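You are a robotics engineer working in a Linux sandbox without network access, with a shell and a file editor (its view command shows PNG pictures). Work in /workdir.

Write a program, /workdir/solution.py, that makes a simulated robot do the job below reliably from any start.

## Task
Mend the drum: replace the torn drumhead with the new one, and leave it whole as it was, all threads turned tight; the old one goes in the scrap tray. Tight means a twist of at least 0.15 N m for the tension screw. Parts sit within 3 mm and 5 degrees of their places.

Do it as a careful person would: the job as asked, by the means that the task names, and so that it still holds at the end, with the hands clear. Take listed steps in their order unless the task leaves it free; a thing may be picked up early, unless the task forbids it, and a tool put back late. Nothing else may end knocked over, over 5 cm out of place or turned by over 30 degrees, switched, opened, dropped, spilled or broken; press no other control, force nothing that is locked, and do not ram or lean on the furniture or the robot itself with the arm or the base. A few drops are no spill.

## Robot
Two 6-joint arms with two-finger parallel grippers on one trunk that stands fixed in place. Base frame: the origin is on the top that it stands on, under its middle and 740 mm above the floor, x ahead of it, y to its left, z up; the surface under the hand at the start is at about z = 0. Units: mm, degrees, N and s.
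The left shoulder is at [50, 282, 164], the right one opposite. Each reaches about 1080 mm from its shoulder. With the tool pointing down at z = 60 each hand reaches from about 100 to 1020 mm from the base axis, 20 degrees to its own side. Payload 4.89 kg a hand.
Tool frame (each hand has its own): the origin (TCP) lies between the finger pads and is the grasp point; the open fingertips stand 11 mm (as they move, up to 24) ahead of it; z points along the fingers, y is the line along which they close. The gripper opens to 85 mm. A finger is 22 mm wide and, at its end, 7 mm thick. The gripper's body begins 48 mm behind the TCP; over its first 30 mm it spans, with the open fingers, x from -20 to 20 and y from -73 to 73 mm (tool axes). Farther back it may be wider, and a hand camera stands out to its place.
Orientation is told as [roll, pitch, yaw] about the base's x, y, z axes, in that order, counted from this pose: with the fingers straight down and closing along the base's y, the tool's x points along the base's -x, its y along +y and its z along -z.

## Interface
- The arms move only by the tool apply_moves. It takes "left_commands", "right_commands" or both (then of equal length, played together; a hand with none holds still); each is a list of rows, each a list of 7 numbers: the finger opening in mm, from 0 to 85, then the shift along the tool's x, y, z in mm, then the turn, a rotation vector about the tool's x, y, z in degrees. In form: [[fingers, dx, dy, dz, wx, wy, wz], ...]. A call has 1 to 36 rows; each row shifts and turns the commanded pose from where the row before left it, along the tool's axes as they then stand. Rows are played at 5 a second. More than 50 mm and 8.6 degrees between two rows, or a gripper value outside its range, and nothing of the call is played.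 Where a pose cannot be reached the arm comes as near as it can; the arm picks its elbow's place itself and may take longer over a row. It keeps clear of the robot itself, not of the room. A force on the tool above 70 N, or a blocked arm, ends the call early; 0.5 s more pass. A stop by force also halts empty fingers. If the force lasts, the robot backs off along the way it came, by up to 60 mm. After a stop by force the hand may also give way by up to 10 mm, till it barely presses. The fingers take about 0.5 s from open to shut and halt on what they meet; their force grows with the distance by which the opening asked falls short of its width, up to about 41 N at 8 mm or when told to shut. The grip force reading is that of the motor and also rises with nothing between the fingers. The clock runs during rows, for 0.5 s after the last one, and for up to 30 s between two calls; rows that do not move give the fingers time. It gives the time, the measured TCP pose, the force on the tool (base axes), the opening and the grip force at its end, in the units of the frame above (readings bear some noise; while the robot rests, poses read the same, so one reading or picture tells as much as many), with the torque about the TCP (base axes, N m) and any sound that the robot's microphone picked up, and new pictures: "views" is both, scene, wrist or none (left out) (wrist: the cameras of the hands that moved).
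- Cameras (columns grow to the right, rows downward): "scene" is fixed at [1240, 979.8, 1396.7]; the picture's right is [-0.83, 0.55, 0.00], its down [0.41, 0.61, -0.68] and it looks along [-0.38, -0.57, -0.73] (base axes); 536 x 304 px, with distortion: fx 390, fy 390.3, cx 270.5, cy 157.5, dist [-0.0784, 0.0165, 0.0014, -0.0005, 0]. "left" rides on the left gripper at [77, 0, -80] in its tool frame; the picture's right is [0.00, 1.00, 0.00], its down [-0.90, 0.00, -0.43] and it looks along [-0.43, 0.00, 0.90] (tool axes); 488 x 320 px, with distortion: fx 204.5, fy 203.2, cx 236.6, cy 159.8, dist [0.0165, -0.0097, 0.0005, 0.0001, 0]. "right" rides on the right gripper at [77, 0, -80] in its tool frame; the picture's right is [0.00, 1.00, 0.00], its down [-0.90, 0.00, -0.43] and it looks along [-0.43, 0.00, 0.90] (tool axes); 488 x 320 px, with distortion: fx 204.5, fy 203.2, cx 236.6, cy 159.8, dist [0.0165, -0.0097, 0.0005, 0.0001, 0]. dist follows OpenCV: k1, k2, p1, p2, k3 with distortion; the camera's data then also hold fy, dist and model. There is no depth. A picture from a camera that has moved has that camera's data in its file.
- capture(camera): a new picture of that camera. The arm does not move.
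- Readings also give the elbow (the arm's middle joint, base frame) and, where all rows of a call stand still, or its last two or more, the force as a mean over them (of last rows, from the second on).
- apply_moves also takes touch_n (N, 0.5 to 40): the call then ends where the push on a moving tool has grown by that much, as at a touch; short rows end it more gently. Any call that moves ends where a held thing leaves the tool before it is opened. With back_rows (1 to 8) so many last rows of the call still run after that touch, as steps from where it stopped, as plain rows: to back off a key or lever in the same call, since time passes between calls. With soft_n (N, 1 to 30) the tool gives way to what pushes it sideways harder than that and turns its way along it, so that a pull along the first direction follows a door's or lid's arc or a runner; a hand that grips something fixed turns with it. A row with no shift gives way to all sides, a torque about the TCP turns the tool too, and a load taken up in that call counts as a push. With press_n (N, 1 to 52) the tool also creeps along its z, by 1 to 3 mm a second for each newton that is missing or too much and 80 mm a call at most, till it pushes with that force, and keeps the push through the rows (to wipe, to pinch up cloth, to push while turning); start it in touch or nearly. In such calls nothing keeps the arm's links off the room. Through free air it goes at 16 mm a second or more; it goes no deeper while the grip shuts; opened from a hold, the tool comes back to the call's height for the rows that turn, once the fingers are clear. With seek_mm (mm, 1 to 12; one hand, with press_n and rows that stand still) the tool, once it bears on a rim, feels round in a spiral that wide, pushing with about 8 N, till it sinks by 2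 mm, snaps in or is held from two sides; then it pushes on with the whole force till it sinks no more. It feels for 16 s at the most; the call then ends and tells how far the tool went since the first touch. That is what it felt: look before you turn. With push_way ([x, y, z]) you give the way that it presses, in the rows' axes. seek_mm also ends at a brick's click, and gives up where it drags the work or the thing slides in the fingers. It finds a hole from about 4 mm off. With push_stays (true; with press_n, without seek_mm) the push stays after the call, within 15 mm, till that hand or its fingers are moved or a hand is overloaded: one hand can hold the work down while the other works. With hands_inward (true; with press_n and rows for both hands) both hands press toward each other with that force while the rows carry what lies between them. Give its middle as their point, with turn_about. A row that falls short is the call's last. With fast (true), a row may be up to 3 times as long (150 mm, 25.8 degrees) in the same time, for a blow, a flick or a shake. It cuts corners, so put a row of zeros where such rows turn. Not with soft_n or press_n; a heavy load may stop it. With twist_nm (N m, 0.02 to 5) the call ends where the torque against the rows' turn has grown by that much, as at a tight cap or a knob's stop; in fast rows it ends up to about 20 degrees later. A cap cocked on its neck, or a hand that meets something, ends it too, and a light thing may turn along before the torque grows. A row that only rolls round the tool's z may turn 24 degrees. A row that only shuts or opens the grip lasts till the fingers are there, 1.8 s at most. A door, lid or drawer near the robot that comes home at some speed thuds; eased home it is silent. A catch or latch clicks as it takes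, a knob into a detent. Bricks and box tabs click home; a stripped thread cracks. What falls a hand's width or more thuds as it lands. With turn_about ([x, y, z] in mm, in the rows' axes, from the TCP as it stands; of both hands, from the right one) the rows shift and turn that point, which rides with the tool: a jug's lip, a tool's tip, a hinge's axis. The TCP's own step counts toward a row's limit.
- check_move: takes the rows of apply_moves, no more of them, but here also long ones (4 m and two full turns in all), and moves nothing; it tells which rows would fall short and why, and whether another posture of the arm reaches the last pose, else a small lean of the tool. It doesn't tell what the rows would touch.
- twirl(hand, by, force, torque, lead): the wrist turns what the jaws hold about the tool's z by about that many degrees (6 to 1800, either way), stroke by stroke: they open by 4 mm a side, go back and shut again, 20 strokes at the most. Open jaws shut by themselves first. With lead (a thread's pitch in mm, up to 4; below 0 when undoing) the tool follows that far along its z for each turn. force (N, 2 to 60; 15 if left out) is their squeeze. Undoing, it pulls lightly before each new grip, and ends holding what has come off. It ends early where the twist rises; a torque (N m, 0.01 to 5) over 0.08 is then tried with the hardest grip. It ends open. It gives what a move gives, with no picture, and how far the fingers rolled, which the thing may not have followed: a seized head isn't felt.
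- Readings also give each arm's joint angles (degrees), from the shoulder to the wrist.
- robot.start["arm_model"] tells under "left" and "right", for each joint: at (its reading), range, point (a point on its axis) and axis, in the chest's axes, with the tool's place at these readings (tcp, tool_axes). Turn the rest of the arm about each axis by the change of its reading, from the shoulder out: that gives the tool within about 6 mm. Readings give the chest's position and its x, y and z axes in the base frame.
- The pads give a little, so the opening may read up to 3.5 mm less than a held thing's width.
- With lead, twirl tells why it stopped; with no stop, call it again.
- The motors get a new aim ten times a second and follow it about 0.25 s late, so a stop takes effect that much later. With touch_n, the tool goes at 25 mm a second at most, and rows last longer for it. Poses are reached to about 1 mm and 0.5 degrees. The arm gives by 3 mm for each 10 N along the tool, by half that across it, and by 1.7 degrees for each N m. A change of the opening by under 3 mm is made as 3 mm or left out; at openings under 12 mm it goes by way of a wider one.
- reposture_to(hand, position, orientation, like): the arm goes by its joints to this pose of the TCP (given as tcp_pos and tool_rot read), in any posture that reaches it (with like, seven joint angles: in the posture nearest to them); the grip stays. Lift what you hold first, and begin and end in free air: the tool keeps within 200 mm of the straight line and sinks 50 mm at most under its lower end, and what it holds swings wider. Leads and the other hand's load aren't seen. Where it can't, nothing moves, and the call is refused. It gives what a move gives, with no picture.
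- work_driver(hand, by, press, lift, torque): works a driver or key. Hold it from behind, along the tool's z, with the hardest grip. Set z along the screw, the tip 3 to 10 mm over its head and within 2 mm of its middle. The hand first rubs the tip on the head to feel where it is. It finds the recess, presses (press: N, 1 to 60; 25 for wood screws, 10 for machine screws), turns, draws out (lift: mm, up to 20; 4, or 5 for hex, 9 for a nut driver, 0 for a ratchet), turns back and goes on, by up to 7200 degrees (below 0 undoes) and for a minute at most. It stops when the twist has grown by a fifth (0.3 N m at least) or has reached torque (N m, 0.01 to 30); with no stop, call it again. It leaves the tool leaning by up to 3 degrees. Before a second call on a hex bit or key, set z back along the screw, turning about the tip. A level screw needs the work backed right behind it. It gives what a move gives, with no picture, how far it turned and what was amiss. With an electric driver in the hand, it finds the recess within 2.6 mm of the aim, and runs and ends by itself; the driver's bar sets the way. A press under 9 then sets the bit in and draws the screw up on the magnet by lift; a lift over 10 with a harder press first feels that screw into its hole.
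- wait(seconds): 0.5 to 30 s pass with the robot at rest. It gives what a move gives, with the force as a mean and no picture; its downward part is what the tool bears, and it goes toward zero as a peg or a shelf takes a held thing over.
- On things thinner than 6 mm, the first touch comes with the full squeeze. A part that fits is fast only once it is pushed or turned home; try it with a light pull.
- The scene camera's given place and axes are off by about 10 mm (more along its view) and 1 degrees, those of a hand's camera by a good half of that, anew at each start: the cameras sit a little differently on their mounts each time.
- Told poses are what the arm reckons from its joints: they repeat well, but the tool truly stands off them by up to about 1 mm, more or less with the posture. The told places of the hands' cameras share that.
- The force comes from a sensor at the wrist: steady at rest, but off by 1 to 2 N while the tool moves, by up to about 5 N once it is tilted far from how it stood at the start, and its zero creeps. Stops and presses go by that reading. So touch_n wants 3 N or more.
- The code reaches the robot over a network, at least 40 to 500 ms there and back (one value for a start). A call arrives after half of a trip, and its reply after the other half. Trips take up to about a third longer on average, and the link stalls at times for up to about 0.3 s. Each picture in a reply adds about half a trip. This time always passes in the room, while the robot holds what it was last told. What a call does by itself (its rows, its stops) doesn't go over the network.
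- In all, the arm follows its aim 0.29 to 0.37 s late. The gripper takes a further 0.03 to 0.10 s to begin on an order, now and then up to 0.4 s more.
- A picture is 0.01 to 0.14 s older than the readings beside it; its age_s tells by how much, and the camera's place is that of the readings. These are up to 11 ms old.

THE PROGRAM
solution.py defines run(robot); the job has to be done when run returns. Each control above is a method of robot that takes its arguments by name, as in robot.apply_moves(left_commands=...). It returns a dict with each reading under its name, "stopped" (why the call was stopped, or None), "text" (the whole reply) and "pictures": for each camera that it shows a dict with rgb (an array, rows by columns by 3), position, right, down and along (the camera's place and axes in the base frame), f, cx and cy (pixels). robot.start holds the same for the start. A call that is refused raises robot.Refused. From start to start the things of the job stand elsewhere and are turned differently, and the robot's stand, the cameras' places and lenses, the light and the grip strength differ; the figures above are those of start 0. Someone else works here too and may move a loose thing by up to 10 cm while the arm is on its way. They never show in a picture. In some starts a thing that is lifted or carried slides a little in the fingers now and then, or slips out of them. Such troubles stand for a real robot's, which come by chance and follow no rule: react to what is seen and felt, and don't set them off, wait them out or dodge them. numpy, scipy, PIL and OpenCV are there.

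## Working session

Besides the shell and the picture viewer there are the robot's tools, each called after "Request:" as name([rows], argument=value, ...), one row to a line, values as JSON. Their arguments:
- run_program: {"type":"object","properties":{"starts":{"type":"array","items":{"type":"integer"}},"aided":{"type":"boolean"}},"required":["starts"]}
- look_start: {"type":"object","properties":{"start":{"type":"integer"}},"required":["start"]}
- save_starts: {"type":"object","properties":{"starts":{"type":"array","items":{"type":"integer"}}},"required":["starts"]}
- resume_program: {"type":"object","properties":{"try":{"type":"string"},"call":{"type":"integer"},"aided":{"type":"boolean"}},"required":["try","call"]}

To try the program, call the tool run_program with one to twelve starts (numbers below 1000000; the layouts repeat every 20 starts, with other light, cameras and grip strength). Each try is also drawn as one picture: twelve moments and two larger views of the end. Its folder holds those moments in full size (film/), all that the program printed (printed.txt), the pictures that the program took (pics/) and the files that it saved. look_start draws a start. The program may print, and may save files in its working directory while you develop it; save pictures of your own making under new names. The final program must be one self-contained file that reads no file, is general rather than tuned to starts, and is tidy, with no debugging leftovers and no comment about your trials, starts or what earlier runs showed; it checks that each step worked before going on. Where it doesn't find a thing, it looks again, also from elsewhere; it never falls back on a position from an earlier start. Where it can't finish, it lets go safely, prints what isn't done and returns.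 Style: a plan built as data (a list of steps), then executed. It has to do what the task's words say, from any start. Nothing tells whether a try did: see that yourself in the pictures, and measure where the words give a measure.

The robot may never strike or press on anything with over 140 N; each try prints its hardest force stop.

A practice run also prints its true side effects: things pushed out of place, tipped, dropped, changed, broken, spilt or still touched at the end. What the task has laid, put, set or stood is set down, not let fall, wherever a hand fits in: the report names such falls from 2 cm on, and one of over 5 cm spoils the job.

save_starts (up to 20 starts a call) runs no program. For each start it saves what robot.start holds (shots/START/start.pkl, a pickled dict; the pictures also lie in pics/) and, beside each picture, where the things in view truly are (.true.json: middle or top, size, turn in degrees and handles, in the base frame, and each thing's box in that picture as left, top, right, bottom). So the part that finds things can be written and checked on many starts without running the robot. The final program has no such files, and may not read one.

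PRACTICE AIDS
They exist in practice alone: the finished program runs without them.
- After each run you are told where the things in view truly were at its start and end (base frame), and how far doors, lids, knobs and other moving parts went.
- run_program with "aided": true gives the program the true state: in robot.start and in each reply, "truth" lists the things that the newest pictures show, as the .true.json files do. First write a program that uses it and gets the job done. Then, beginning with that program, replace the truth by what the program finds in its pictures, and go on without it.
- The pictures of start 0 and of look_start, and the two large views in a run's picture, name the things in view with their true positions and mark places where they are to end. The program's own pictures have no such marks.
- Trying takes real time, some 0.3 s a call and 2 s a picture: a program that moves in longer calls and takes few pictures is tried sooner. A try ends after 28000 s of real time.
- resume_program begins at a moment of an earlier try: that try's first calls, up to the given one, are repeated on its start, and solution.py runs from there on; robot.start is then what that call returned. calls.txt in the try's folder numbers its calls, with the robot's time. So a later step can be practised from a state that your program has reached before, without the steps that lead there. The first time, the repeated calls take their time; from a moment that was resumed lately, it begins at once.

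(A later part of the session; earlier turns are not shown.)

```bash
cd /workdir && cat src/e_bench.py && sed -n 1,420p src/f_job.py
```

```text
# ---------------------------------------------------------------- getting about and looking

TRAVEL_HEIGHT, LOAD_HEIGHT = 230.0, 138.0
CAMERA_OUT, CAMERA_UP = 77.0, 80.0
GUARD = 5.0
LOAD_MARGIN = 35.0
DETOURS = ((80, 0), (0, -80), (60, 80), (80, -80), (150, 80), (150, 180))
AGREES = {"drum": 0.48, "new head": 0.65, "stand": 0.5, "tray": 0.62, "hoop": 0.48, "old head": 0.5,
          "loose head": 0.55, "fallen screw": 0.44}


class Bench(Rig):
    """The robot together with what it has seen of the table."""

    def __init__(self, robot):
        super().__init__(robot)
        self.places = {}
        self.mounts = {arm: np.zeros(6) for arm in self.arms}

    def room(self, arm, p, load=None, other_at=None):
        """The least gap that an arm at a pose and its load (points in the tool's axes) leave to anything."""
        other = self.other(arm)
        body, beside = limbs(arm, p), limbs(other, other.home if other_at is None else other_at)
        gaps = [room_around(body, self.places), room_between(body, beside)]
        if load is not None and body is not None:
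            carried = np.c_[p[:3] + load @ axes(p).T, np.full(len(load), LOAD_MARGIN)]
            gaps += [off_leaflet(carried[:, :3], self.places["leaflet"]).min() - 15,
                     room_between(carried, beside), room_between(carried, body[UPPER_ARM])]
        return min(gaps)

    def aloft(self, arm, p, load=None):
        """The pose at travelling height over a pose; a load is kept low. Room for the arm goes before either."""
        heights = TRAVEL_HEIGHT - np.array([0, 15, 30])
        if load is not None:
            heights = LOAD_HEIGHT - (load @ axes(p)[2]).min() + np.array([0, 20, 40, 65])
        choices = [raised(p, max(p[2], height)) for height in heights]
        return max(choices, key=lambda choice: min(self.room(arm, choice, load), 12.0))

    def drawn_clear(self, arm, p, load):
        """The pose aloft over a pose, drawn aside if the load has too little room there."""
        above = self.aloft(arm, p, load)
        if self.room(arm, above, load) > 5:
            return above
        choices = [above + np.r_[far * heading(angle), 0, 0, 0] for far in (20, 45) for angle in range(0, 360, 45)]
        return max(choices, key=lambda choice: min(self.room(arm, choice, load), 8.0))

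    def upright_room(self, arm, point, z):
        p = pose(at(point, z), arm.mid_yaw(point))
        return min(self.room(arm, p), self.room(arm, self.aloft(arm, p)))

    def nearest_hand(self, point):
        def ease(arm):
            return min(self.upright_room(arm, point, TRAVEL_HEIGHT), 20.0) - 0.01 * apart(point, arm.base)

        return max(self.arms, key=ease)

    def way(self, arm, start, end, load=None, other_at=None):
        """The corners of a clear way from above one pose to above another, or None."""
        def room(*corners):
            poses = [p for a, b in zip(corners, corners[1:]) for p in between(a, b, 45.0, 20.0)]
            return min(self.room(arm, p, load, other_at) for p in poses)

        start, end = self.aloft(arm, start, load), self.aloft(arm, end, load)
        enough = min(15.0, room(start, start), room(end, end)) - 2
        middle = (start + end) / 2
        back, aside = heading(bearing(arm.base - middle[:3])), heading(bearing(end - start) + 90)
        detours = [rise * UP + pull * back for rise, pull in DETOURS]
        if load is not None:
            detours = [by * aside for by in (60, -60, 130, -130)] + detours
        ways = [[start, end]] + [[start, middle + np.r_[detour, 0, 0, 0], end] for detour in detours]
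        rooms = []
        for corners in ways:
            rooms.append(room(*corners))
            if rooms[-1] >= enough:
                break
        return ways[np.argmax(rooms)] if max(rooms) >= 0 else None

    def travel(self, arm, target, grip=None):
        """Take a hand up and across until it stands over a target, clear of all that is on the table."""
        way = self.way(arm, arm.aim, target, arm.load, self.other(arm).aim)
        if way is None:
            raise Trouble(f"the {arm.name} arm has no clear way")
        if grip is not None and arm.aim[2] < way[0][2] - 1:
            arm.go(way[0])
        if not arm.go(*way, grip=grip):
            raise Trouble(f"the {arm.name} arm was stopped on its way")
        arm.trust_readings()

    def stow(self, arm):
        if np.abs(arm.aim - arm.home).max() > 20:
            self.travel(arm, arm.home)

    def approach(self, arm, target, grip=None):
        """Travel to a target and come down to it, stopping at any touch."""
        self.travel(arm, target, grip)
        if not arm.go(target, touch_n=GUARD):
            raise Trouble(f"the {arm.name} hand met something on its way down")
        arm.settle(target)

    def view(self, arm):
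        return View(self.robot.capture(camera=arm.name)["pictures"][arm.name], self.mounts[arm])

    def look(self, arm, point, height, yaw=None, aside=0.0):
        """A picture from about that height with a point amid what the fingers leave free, or that far aside."""
        self.stow(self.other(arm))
        yaw = arm.aim[5] if yaw is None else yaw
        ahead = CAMERA_OUT - (height + CAMERA_UP - point[2]) * np.tan(np.radians(10))
        back = bearing(arm.base - point)
        shifts = [np.zeros(3)] + [far * heading(back + angle) for far in (30, 70, 130) for angle in (0, 180, 90, -90)]
        for shift, turn in itertools.product(shifts, (0, 45, -45, 90, -90, 135, -135, 180)):
            viewpoint = arm.fit(pose(at(point, height) + turned([0, 0, yaw + turn]) @ [ahead, aside, 0] + shift, yaw + turn))
            if self.room(arm, viewpoint, arm.load) > 12 and self.way(arm, arm.aim, viewpoint, arm.load):
                self.travel(arm, viewpoint)
                return self.view(arm)
        raise NoView(f"the {arm.name} hand cannot get a view")

    def find(self, arm, name, shape, yaw=None):
        """Measure where a thing is, looking from higher up and from other sides if need be. Gives the picture."""
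        top = shape.points[:, 2].max()
        span = np.linalg.norm(shape.points[:, :2], axis=1).max()
        yaw = arm.aim[5] if yaw is None else yaw
        misses = 0
        for _ in range(7):
            known = self.places[name]
            height = max(TRAVEL_HEIGHT, top + 2.4 * span - CAMERA_UP) + 120 * (misses % 2)
            view = self.look(arm, at(known, top), height, yaw + 70 * (misses // 2))
            fit = search(view, shape, known, 150)
            if merit(fit) < AGREES[name]:
                misses += 1
                continue
            self.places[name], misses = fit[2], 0
            if apart(fit[2], known) < 20 and view.picture["position"][2] < height + CAMERA_UP + 20:
                return view
        raise Trouble(f"the {name} was not found")

    def look_around(self, point, above):
        """Slanting pictures of a point from four sides."""
        arm = self.nearest_hand(point)
        yaws = arm.mid_yaw(point) + np.array([-135, -45, 45, 135])
        yaws = yaws if arm.aim[5] < yaws.mean() else yaws[::-1]
        return [self.look(arm, point, point[2] + above, yaw, 0.3 * above) for yaw in yaws]


# ---------------------------------------------------------------- the job

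SCREW_GRIP, SCREW_OPENING, SCREW_HANG = 141.5, 38.0, 9.0
HOOP_GRIP, HOOP_OPENING = 12.2, 25.0
STROKE, PITCH = 320.0, 1.0
TIGHT = 0.27
GENTLY = 1.5
HEAD_IN_HAND = np.array([0.0, 0.0, SCREW_HANG + 7])
LYING_SLOPE, STOOD_UP_LEAN = 11.0, 36.0

# A way to take a lying screw: how far from the middle of its head, how far short of its axis, and how wide it
# is there; the hand's yaw from the screw's direction, its roll about the screw, and its slant.
Pick = collections.namedtuple("Pick", "along short width turn roll slant")
STANDING_UP, PLAIN_PICK, TOPPLING = (Pick(0, 0, 25, 180, 0, slant) for slant in (45, 0, -25))
PICK_KINDS = (
    ((0, 0, 25), (0,), (0, 20, -20)), ((0, 0, 28), (25, -25), (0,)),
    ((0, 10, 17), (90,), (0,)), ((0, 10, 25), (60, 120), (0,)),
    ((20, 0, 11), (0,), (0, 18, -18)), ((37, 0, 5), (0,), (0, 10, -10)), ((50, 0, 5), (0,), (0,)),
)
PICKS = {
    LYING_SCREW: [Pick(*where, turn + flip, roll, slant) for where, turns, rolls in PICK_KINDS
                  for turn, flip, roll, slant in itertools.product(turns, (180, 0), rolls, (0, 20, 40, -20))],
    UPENDED_SCREW: [Pick(0, 0, 25, turn, 0, slant) for slant in (45, 0) for turn in range(0, 360, 30)],
    STANDING_SCREW: [Pick(0, 0, 25, turn, 0, 0) for turn in range(0, 360, 30)],
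}

# A way to hold the hoop: where on it, the hand's yaw from there, and its slant.
Hold = collections.namedtuple("Hold", "angle turn slant")
PLAIN_HOLDS = [Hold(angle, turn, 0) for angle in (45, 135, 225, 315) for turn in (90, -90)]
ALL_HOLDS = [Hold(angle + more, turn, slant) for angle, turn, _ in PLAIN_HOLDS
             for more in (0, -20, 20) for slant in (0, -22, 22, -45, 45)]


def hanging_tip(lean):
    """Where the tip of a screw is, in the tool's axes, that hangs in the fingers at an angle."""
    return HEAD_IN_HAND + turned([0, lean, 0]) @ [0, 0, SCREW_LENGTH - 7]


def lean_of(tip):
    lean = np.degrees(np.arctan2(tip[0], tip[2] - HEAD_IN_HAND[2]))
    return lean if abs(lean) > 4 else 0.0


def tip_pose(tip, point, yaw):
    """The pose in which the held screw stands upright with its tip at a point."""
    return holding_pose(tip, point, yaw, -lean_of(tip))


def picking_pose(arm, head, way, pick):
    """The pose in which a hand takes a screw that lies with its head at a point and its tip in a direction."""
    point, yaw = head + pick.along * (heading(way) - np.tan(np.radians(LYING_SLOPE)) * UP), way + pick.turn
    rot = turned(pick.roll * heading(way)) @ axes(pose(point, yaw)) @ turned([0, pick.slant, 0])
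    return arm.fit(pose_from(point - rot @ (HEAD_IN_HAND + pick.short * UP), rot, yaw))


class Job(Bench):
    """The steps of the job and how far it has come.

    Each part is at a named place, in a "hand", or "astray": out of the hand and not yet seen again.
    """

    def __init__(self, robot):
        super().__init__(robot)
        self.screws = dict.fromkeys(range(4), "drum")
        self.tops = dict.fromkeys(range(4), SCREW_TOP)
        self.hole_of = {}
        self.hoop, self.old_head, self.new_head = "drum", "drum", "stand"
        self.holder, self.hold, self.tip, self.patch = None, None, None, None
        self.drum_stood, self.hoop_offset = None, np.zeros(3)
        self.failed_picks = []

    # ------------------------------------------------------------ seeing the things as they are now

    def shape(self, name):
        if name == "drum":
            if self.hoop == "drum":
                shape = HOOP_RINGS.put([0, 0, 0], HOOP_ON_DRUM)
                for k, lug in enumerate(LUGS):
                    shape += SCREW.put(lug, self.tops[k]) if self.screws[k] == "drum" else EAR.put(lug, HOOP_ON_DRUM)
            elif "drum" in (self.old_head, self.new_head):
                shape = HEAD.put([0, 0, 0], RIM_ON_DRUM) + LUG_TOPS
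            else:
                shape = SHELL + LUG_TOPS
            return (shape + DOT.put([0, 0, 0], RIM_ON_DRUM) if self.new_head == "drum" else shape).repeating(90)
        if name == "stand":
            free = self.free_holes()
            return PLATE + several(TUBE, HOLES[free], TUBE_TOP) + several(SCREW, np.delete(HOLES, free, 0), PARKED_TOP)
        return {"new head": (HEAD + DOT).put([0, 0, 0], RIM_ON_STAND), "tray": TRAY, "hoop": HOOP}[name]

    def scene(self):
        """The edges of all that is known to stand on the table."""
        shapes = [self.shape(name).put(self.places[name]) for name in ("drum", "stand", "tray")]
        shapes.append((self.shape("new head") if self.new_head == "stand" else POST).put(self.places["new head"]))
        shapes.append(wall(75, 0, 100).put(self.places["drum"]))
        if self.old_head == "tray":
            shapes.append(HEAD.put(self.places["old head"], RIM_IN_TRAY))
        if self.hoop == "table":
            shapes.append(HOOP.put(self.places["hoop"]))
        return sum(shapes, Shape())

    def measure(self, arm, name, yaw=None):
        return self.find(arm, name, self.shape(name), yaw)

    def notice_shifts(self, views):
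        """Correct the places of things that pictures clearly show elsewhere."""
        for name in ("drum", "stand", "tray") + ("new head",) * (self.new_head == "stand"):
            shape, place = self.shape(name), self.places[name]
            fit = max((search(view, shape, place, 60) for view in views), key=merit)
            if merit(match(views, shape, fit[2])) > max(AGREES[name], merit(match(views, shape, place)) + 0.2):
                self.places[name] = fit[2]

    def locate(self, name, shapes, usual):
        """Find a large round thing that may lie at any height and askew, or else level at its usual (place, lift).

        Gives which of some shapes it has, and how that lies: (place, lift, tilt).
        """
        leaflet, lookalikes = [ROUND_LEAFLET.put(self.places["leaflet"]).points], Shape()
        for offset in [np.zeros(3)] * 2 + [190 * heading(angle) for angle in range(0, 360, 60)]:
            near = np.clip(at(self.places[name] + offset, 40), (260, -480, 0), (640, 480, 40))
            views = self.look_around(near, 370)
            self.notice_shifts(views)
            scene = self.scene()
            views = [view.behind(scene) for view in views]
            place, lift, tilt = refine(views, shapes[0], *usual)
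            if len(lookalikes.points) or merit(match(views, shapes[0], place, lift)) < 0.48:
                blind = [view.without(scene + lookalikes, leaflet) for view in views]
                agreement, (place, lift, tilt) = best_lie(blind, BAND, lying_guesses(blind, LARGE_RINGS, near))
                if agreement < 0.4:
                    continue
            views = [view.behind(scene) for view in self.look_around(at(place, lift), 230)]
            starts = itertools.product([place], lift + np.array([0, -7, -14, 7]), (tilt, LEVEL))
            agreement, shape, lie = max((which_lies(views, shapes, start) for start in starts), key=BY_SCORE)
            if agreement > AGREES[name] - 0.05:
                self.places[name] = lie[0]
                return shape, lie
            lookalikes += Shape(BAND.points, BAND.tangents).put(*lie)
        raise Trouble(f"the {name} was not found")

    def survey(self):
        """Find everything from above, and learn how the hands' cameras sit on their mounts."""
        names = ("drum", "new head", "stand", "tray")
        views = {arm: [] for arm in self.arms}
        fits = {name: (0.0, 0.0, None) for name in names}
        for count, (x, y) in enumerate(((370, 240), (540, 220), (480, 340), (640, 160))):
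            self.together({arm: pose([x, -arm.side * y, 420], 0) for arm in self.arms}, grips=dict.fromkeys(self.arms, 85))
            for arm in self.arms:
                view = self.view(arm)
                views[arm].append(view)
                for name in names:
                    fit = search(view, self.shape(name), np.array([x, -arm.side * y, 0.0]), 260)
                    fits[name] = max(fits[name], fit, key=merit)
            if count and all(merit(fits[name]) > AGREES[name] for name in names):
                break
        else:
            raise Trouble("not found: " + ", ".join(name for name in names if merit(fits[name]) <= AGREES[name]))
        self.places.update({name: fit[2] for name, fit in fits.items()})
        self.places["leaflet"] = np.mean([find_leaflet(views[arm][:1]) for arm in self.arms], axis=0)
        for arm in (self.right, self.left):
            self.tune_camera(arm, views[arm])
        self.places["leaflet"] = find_leaflet([views[arm][0] for arm in self.arms])
        for name in names:
            fit = max((search(view, self.shape(name), self.places[name], 60) for arm in self.arms for view in views[arm]), key=merit)
            self.places[name] = fit[2]

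    def tune_camera(self, arm, views):
        top = at(self.places["drum"], SCREW_TOP)
        for turn, height in ((-135, 290), (-45, 230), (45, 290), (135, 230)):
            views.append(self.look(arm, top, height, arm.mid_yaw(top) + turn))
        marks, starts = [], {}
        for name, parts in MARKS.items():
            for v, view in enumerate(views):
                fit = search(view, self.shape(name), self.places[name], 25)
                if merit(fit) > AGREES[name] - 0.1:
                    starts.update({(v, len(marks) + m): spot(fit[2], part[2]) for m, part in enumerate(parts)})
            marks += [part[:2] for part in parts]
        mount = self.mounts[arm]
        if calibrate(views, marks, starts) > 0.3 or np.abs(mount / [30, 30, 30, 3, 3, 3]).max() > 1:
            mount[:] = 0
            raise Trouble(f"the pictures of the {arm.name} camera do not agree")

    # ------------------------------------------------------------ moving the drum

    def room_at_screws(self, drum):
        return min(max(self.upright_room(arm, spot(drum, lug), SCREW_GRIP) for arm in self.arms) for lug in LUGS)

    def draw_drum_near(self):
        """Where a screw is out of easy reach, slide the drum to the nearest free place from which it is not."""
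        drum = self.places["drum"]
        if self.room_at_screws(drum) > 12:
            return
        needed = {name: min(gap - 1, 135) for name, gap in gaps_on_table(drum, self.places).items() if name != "drum"}
        for distance, angle in itertools.product(np.arange(20, 200, 10), np.arange(0, 360, 15)):
            goal = drum + distance * heading(angle)
            gaps = gaps_on_table(goal, self.places)
            if all(gaps[name] > gap for name, gap in needed.items()) and self.room_at_screws(goal) > 22:
                self.drum_stood = drum if self.drum_stood is None else self.drum_stood
                return self.slide_drum(goal)
        raise Trouble("there is no place from which all screws can be reached")

    def slide_drum_back(self):
        if self.drum_stood is not None:
            self.slide_drum(self.drum_stood)

    def slide_drum(self, goal):
        arm, hold, _ = self.choose_hoop_hold((self.places["drum"], HOOP_ON_DRUM), (goal, HOOP_ON_DRUM))
        self.measure(arm, "drum")
        self.grip_hoop(arm, hold, self.places["drum"], HOOP_ON_DRUM)
        end = self.hoop_pose(arm, hold, goal, HOOP_ON_DRUM)
        arm.go(np.r_[end[:5], arm.aim[5] + wrap(end[5] - arm.aim[5])], step=8)
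        arm.fingers(HOOP_OPENING)
        self.places["drum"] = goal
        self.measure(arm, "drum")
        if apart(self.places["drum"], goal) > 12:
            raise Trouble("the drum did not follow the hand")

    # ------------------------------------------------------------ handling a screw

    def lug(self, k):
        return spot(self.places["drum"], LUGS[k])

    def hole(self, j):
        return spot(self.places["stand"], HOLES[j])

    def free_holes(self):
        taken = [self.hole_of[k] for k, where in self.screws.items() if where == "stand"]
        return [j for j in range(4) if j not in taken]

    def choose_hand_and_hole(self, k):
        """The hand and the stand's hole for a screw, such that the screws still in the drum are served too."""
        waiting = [k] + [n for n, where in self.screws.items() if where == "drum" and n != k]
        at_lug = {(arm, n): self.upright_room(arm, self.lug(n), SCREW_GRIP) for arm in self.arms for n in range(4)}
        at_hole = {(arm, j): self.upright_room(arm, self.hole(j), PARKED_TOP) for arm in self.arms for j in range(4)}

        def room(arm, n, j):
            return min(at_lug[arm, n], at_hole[arm, j], 30.0 if arm is self.left else 29.0)

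        def rooms(holes):
            return sorted(max(room(arm, n, j) for arm in self.arms) for n, j in zip(waiting, holes))

        hole = max(itertools.permutations(self.free_holes(), len(waiting)), key=rooms)[0]
        return max(self.arms, key=lambda arm: room(arm, k, hole)), hole

    def hole_pose(self, arm, j, z, tip):
        """A screw's tip at a height over a hole: fingers closing along the row, the camera away from the drum."""
        towards_drum = bearing(self.places["drum"] - self.places["stand"])
        yaw = towards_drum + wrap(self.places["stand"][2] + 90 - towards_drum, 180)
        choices = [arm.fit(tip_pose(tip, at(self.hole(j), z), yaw + turn)) for turn in (0, 180)]
        return max(choices, key=lambda p: min(self.room(arm, p), 5.0))

    def measure_stand(self, arm, j):
        return self.measure(arm, "stand", self.hole_pose(arm, j, TUBE_TOP, hanging_tip(0))[5])

    def grip_screw(self, arm):
        arm.grasp("screw", 21.5, 27.0)

    def over_screw(self, arm, k, way):
        """Bring the open fingers round a screw on the drum, ready to undo it (way 1) or do it up (way -1)."""
        view = self.measure(arm, "drum")
        point = screw_head(view, self.lug(k), self.tops[k], 8 if self.tops[k] >= LOOSE_TOP else 3)
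        point = self.lug(k) if point is None else point
        start = pose(at(point, SCREW_GRIP), arm.mid_yaw(point) - way * STROKE / 2)
        self.approach(arm, start, SCREW_OPENING)
        return start

    def turn(self, arm, k, by, step=23.5, **options):
        """Turn a gripped screw, following its thread. False if it was stopped."""
        begin = arm.aim
        end = begin + [0, 0, by / 360 * PITCH, 0, 0, by]
        whole = self.play({arm: between(begin, end, 45.0, step)}, **options)
        self.tops[k] += (arm.aim[5] - begin[5]) / 360 * PITCH
        return whole

    def regrip(self, arm, start):
        """Let go of the screw and roll back for another stroke. Gives the force on the free hand."""
        arm.fingers(SCREW_OPENING)
        arm.go(np.r_[start[:5], arm.aim[5]])
        arm.roll(start[5])
        arm.settle(start, 1.2)
        unloaded = arm.force
        self.grip_screw(arm)
        return unloaded

    def holds_fast(self, arm, unloaded):
        """Pull at the gripped screw until it follows or resists. If the thread holds it, go back down."""
        aim, height = arm.aim, arm.pose[2]
        for pull in np.arange(3.0, 9.0, 1.2):
            self.play({arm: [raised(aim, aim[2] + pull)] * 4})
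            if (unloaded - arm.force)[2] > 2.2:
                arm.go(aim)
                return True
            if arm.pose[2] > height + 2.5:
                break
        return False

    def touch_down(self, arm, point, z):
        """Bring the held screw's tip over a point and lower it towards z. Gives how far short it stops."""
        above = tip_pose(self.tip, at(point, point_of(arm.aim, self.tip)[2]), arm.aim[5])
        arm.settle(above, 0.5)
        arm.go(tip_pose(self.tip, at(point, z - 3), above[5]), step=GENTLY, touch_n=3.5)
        return point_of(arm.pose, self.tip)[2] - z

    def feel_in(self, arm, hole, z, slack):
        """Lower the held screw through a hole until its tip is about at z. Gives how far off the hole was found."""
        for offset in ROUND_ABOUT:
            if self.touch_down(arm, hole + offset, z) < slack:
                return offset
            arm.shift([0, 0, 4])
        self.tip = None
        raise Trouble("the screw does not find its hole")

    def find_tip(self, arm, expected=0.0):
        """Where the held screw's tip is in the tool's axes, if two pictures against the drumhead agree on it."""
        def fit(lean):
            guess = point_of(now, hanging_tip(lean))
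            agreement, seen = pinpoint(view, TIP.put([0, 0, now[5]], 0, lean * heading(now[5] + 90)[:2]), guess, guess[2])
            return agreement - 0.006 * abs(lean - expected), (at(seen, guess[2]) - now[:3]) @ axes(now)

        self.stow(self.other(arm))
        tips, middle = [], arm.mid_yaw(self.places["drum"])
        off = np.clip(arm.aim[5] - middle, -130, 130)
        for yaw in middle + off - np.copysign(np.arange(0, 120, 25), off):
            aside = (20 + 1.2 * expected) * heading(yaw)
            self.travel(arm, arm.fit(pose(at(self.places["drum"], TRAVEL_HEIGHT) + aside, yaw)))
            view, now = self.view(arm), arm.pose
            tip = max((fit(expected + more) for more in (0, -8, 8, -16, 16)), key=BY_SCORE)[1]
            agreement, tip = fit(lean_of(tip))
            if agreement > 0.5:
                alike = [other for other in tips if np.linalg.norm(tip - other) < 1.3]
                if alike:
                    return np.mean([tip, *alike], axis=0)
                tips.append(tip)
        return None

    # ------------------------------------------------------------ taking screws out

    def take_out_screw(self, k):
        """Bring a screw to the stand from wherever it is."""
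        moves = {"drum": self.unscrew, "hand": self.park_screw, "astray": self.look_for_screw}
        for _ in range(8):
            if self.screws[k] == "stand":
                return
            moves[self.screws[k]](k)
        raise Trouble("the screw does not stay in the stand")

    def unscrew(self, k):
        arm, self.hole_of[k] = self.choose_hand_and_hole(k)
        start = self.over_screw(arm, k, 1)
        unloaded = arm.force
        self.grip_screw(arm)
        for stroke in range(16):
            if self.tops[k] > LOOSE_TOP - 0.5 and not self.holds_fast(arm, unloaded):
                break
            if stroke:
                unloaded = self.regrip(arm, start)
            self.turn(arm, k, STROKE)
        else:
            raise Trouble("the screw does not come out")
        self.holder, self.screws[k], self.tip = arm, "hand", hanging_tip(0)
        if not arm.shift([0, 0, 45], touch_n=GUARD):
            raise Trouble("the screw catches in the hoop")

    def park_screw(self, k):
        """Stand the held screw in its hole. One that hangs in an unknown way is laid down to be taken afresh."""
        arm, j = self.holder, self.hole_of[k]
        if self.tip is None:
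            self.tip = self.find_tip(arm)
        if self.tip is None:
            return self.lay_screw_down(k, PLAIN_PICK)
        self.measure_stand(arm, j)
        self.approach(arm, self.hole_pose(arm, j, TUBE_TOP + 14, self.tip))
        self.feel_in(arm, self.hole(j), PARKED_TOP - SCREW_LENGTH, 26)
        arm.fingers(SCREW_OPENING)
        self.screws[k] = "astray"

    def look_for_screw(self, k):
        """See whether a screw stands in the stand or in the drum; else find where it lies and pick it up."""
        arm, left_at = self.holder, at(self.holder.aim, 0)
        view = self.measure_stand(arm, self.hole_of[k])
        for j in self.free_holes():
            if screw_in_hole(view, self.hole(j), PARKED_TOP, TUBE, TUBE_TOP):
                self.screws[k], self.hole_of[k] = "stand", j
                return
        self.measure(arm, "drum")
        view = self.look(self.nearest_hand(self.lug(k)), at(self.lug(k), LOOSE_TOP), TRAVEL_HEIGHT)
        if screw_in_hole(view, self.lug(k), LOOSE_TOP, EAR, HOOP_ON_DRUM):
            self.screws[k], self.tops[k] = "drum", LOOSE_TOP
        else:
            self.pick_up_screw(k, *self.find_fallen_screw(left_at))

    # ------------------------------------------------------------ a screw that has fallen over

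    def screw_tops(self):
        """The tops of the screws that are known to be in the drum or in the stand."""
        tops = [at(self.lug(k), self.tops[k]) for k, where in self.screws.items() if where == "drum"]
        return tops + [at(self.hole(j), PARKED_TOP) for j in range(4) if j not in self.free_holes()]

    def stray_brass(self, views):
        """The points at which pictures show brass that is neither a known screw nor a drawing on the leaflet."""
        floors = [(self.places["drum"], 80, RIM_ON_DRUM + SKIN),
                  (self.places["new head"], 44 if self.new_head == "drum" else 80, RIM_ON_STAND + SKIN)]
        if self.old_head == "tray":
            floors.append((self.places["old head"], 80, RIM_IN_TRAY + SKIN))
        known = [ROUND_SCREW.points + top for top in self.screw_tops()]
        known += [ROUND_TUBE.points + self.hole(j) for j in range(4)]
        return brass_spots(views, floors, known + [ROUND_LEAFLET.put(self.places["leaflet"]).points])

    def find_fallen_screw(self, near):
        """The middle of a fallen screw's head, the direction of its tip, and its posture."""
        middle = at(self.places["drum"] + self.places["stand"], 0) / 2
        around = [middle + [x, y, 0] for y in (0, 220, -220, 400, -400) for x in (-80, 90)]
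        around += [spot(self.places["leaflet"], [x, y, 0]) for y in (290, -290) for x in (60, -20)]
        views, inspected, best = [], [], (0.0,)
        for count, point in enumerate([near, near, *around]):
            with contextlib.suppress(NoView):
                views.append(self.look(self.nearest_hand(point), point, 380, 180 * count + 90 * (count // 2)))
            spots = self.stray_brass(views)[:8] if len(views) > 1 else []
            for brass in sorted(spots, key=lambda brass: apart(brass, self.places["tray"]) < 50):
                if all(apart(brass, other) > 20 for other in inspected):
```

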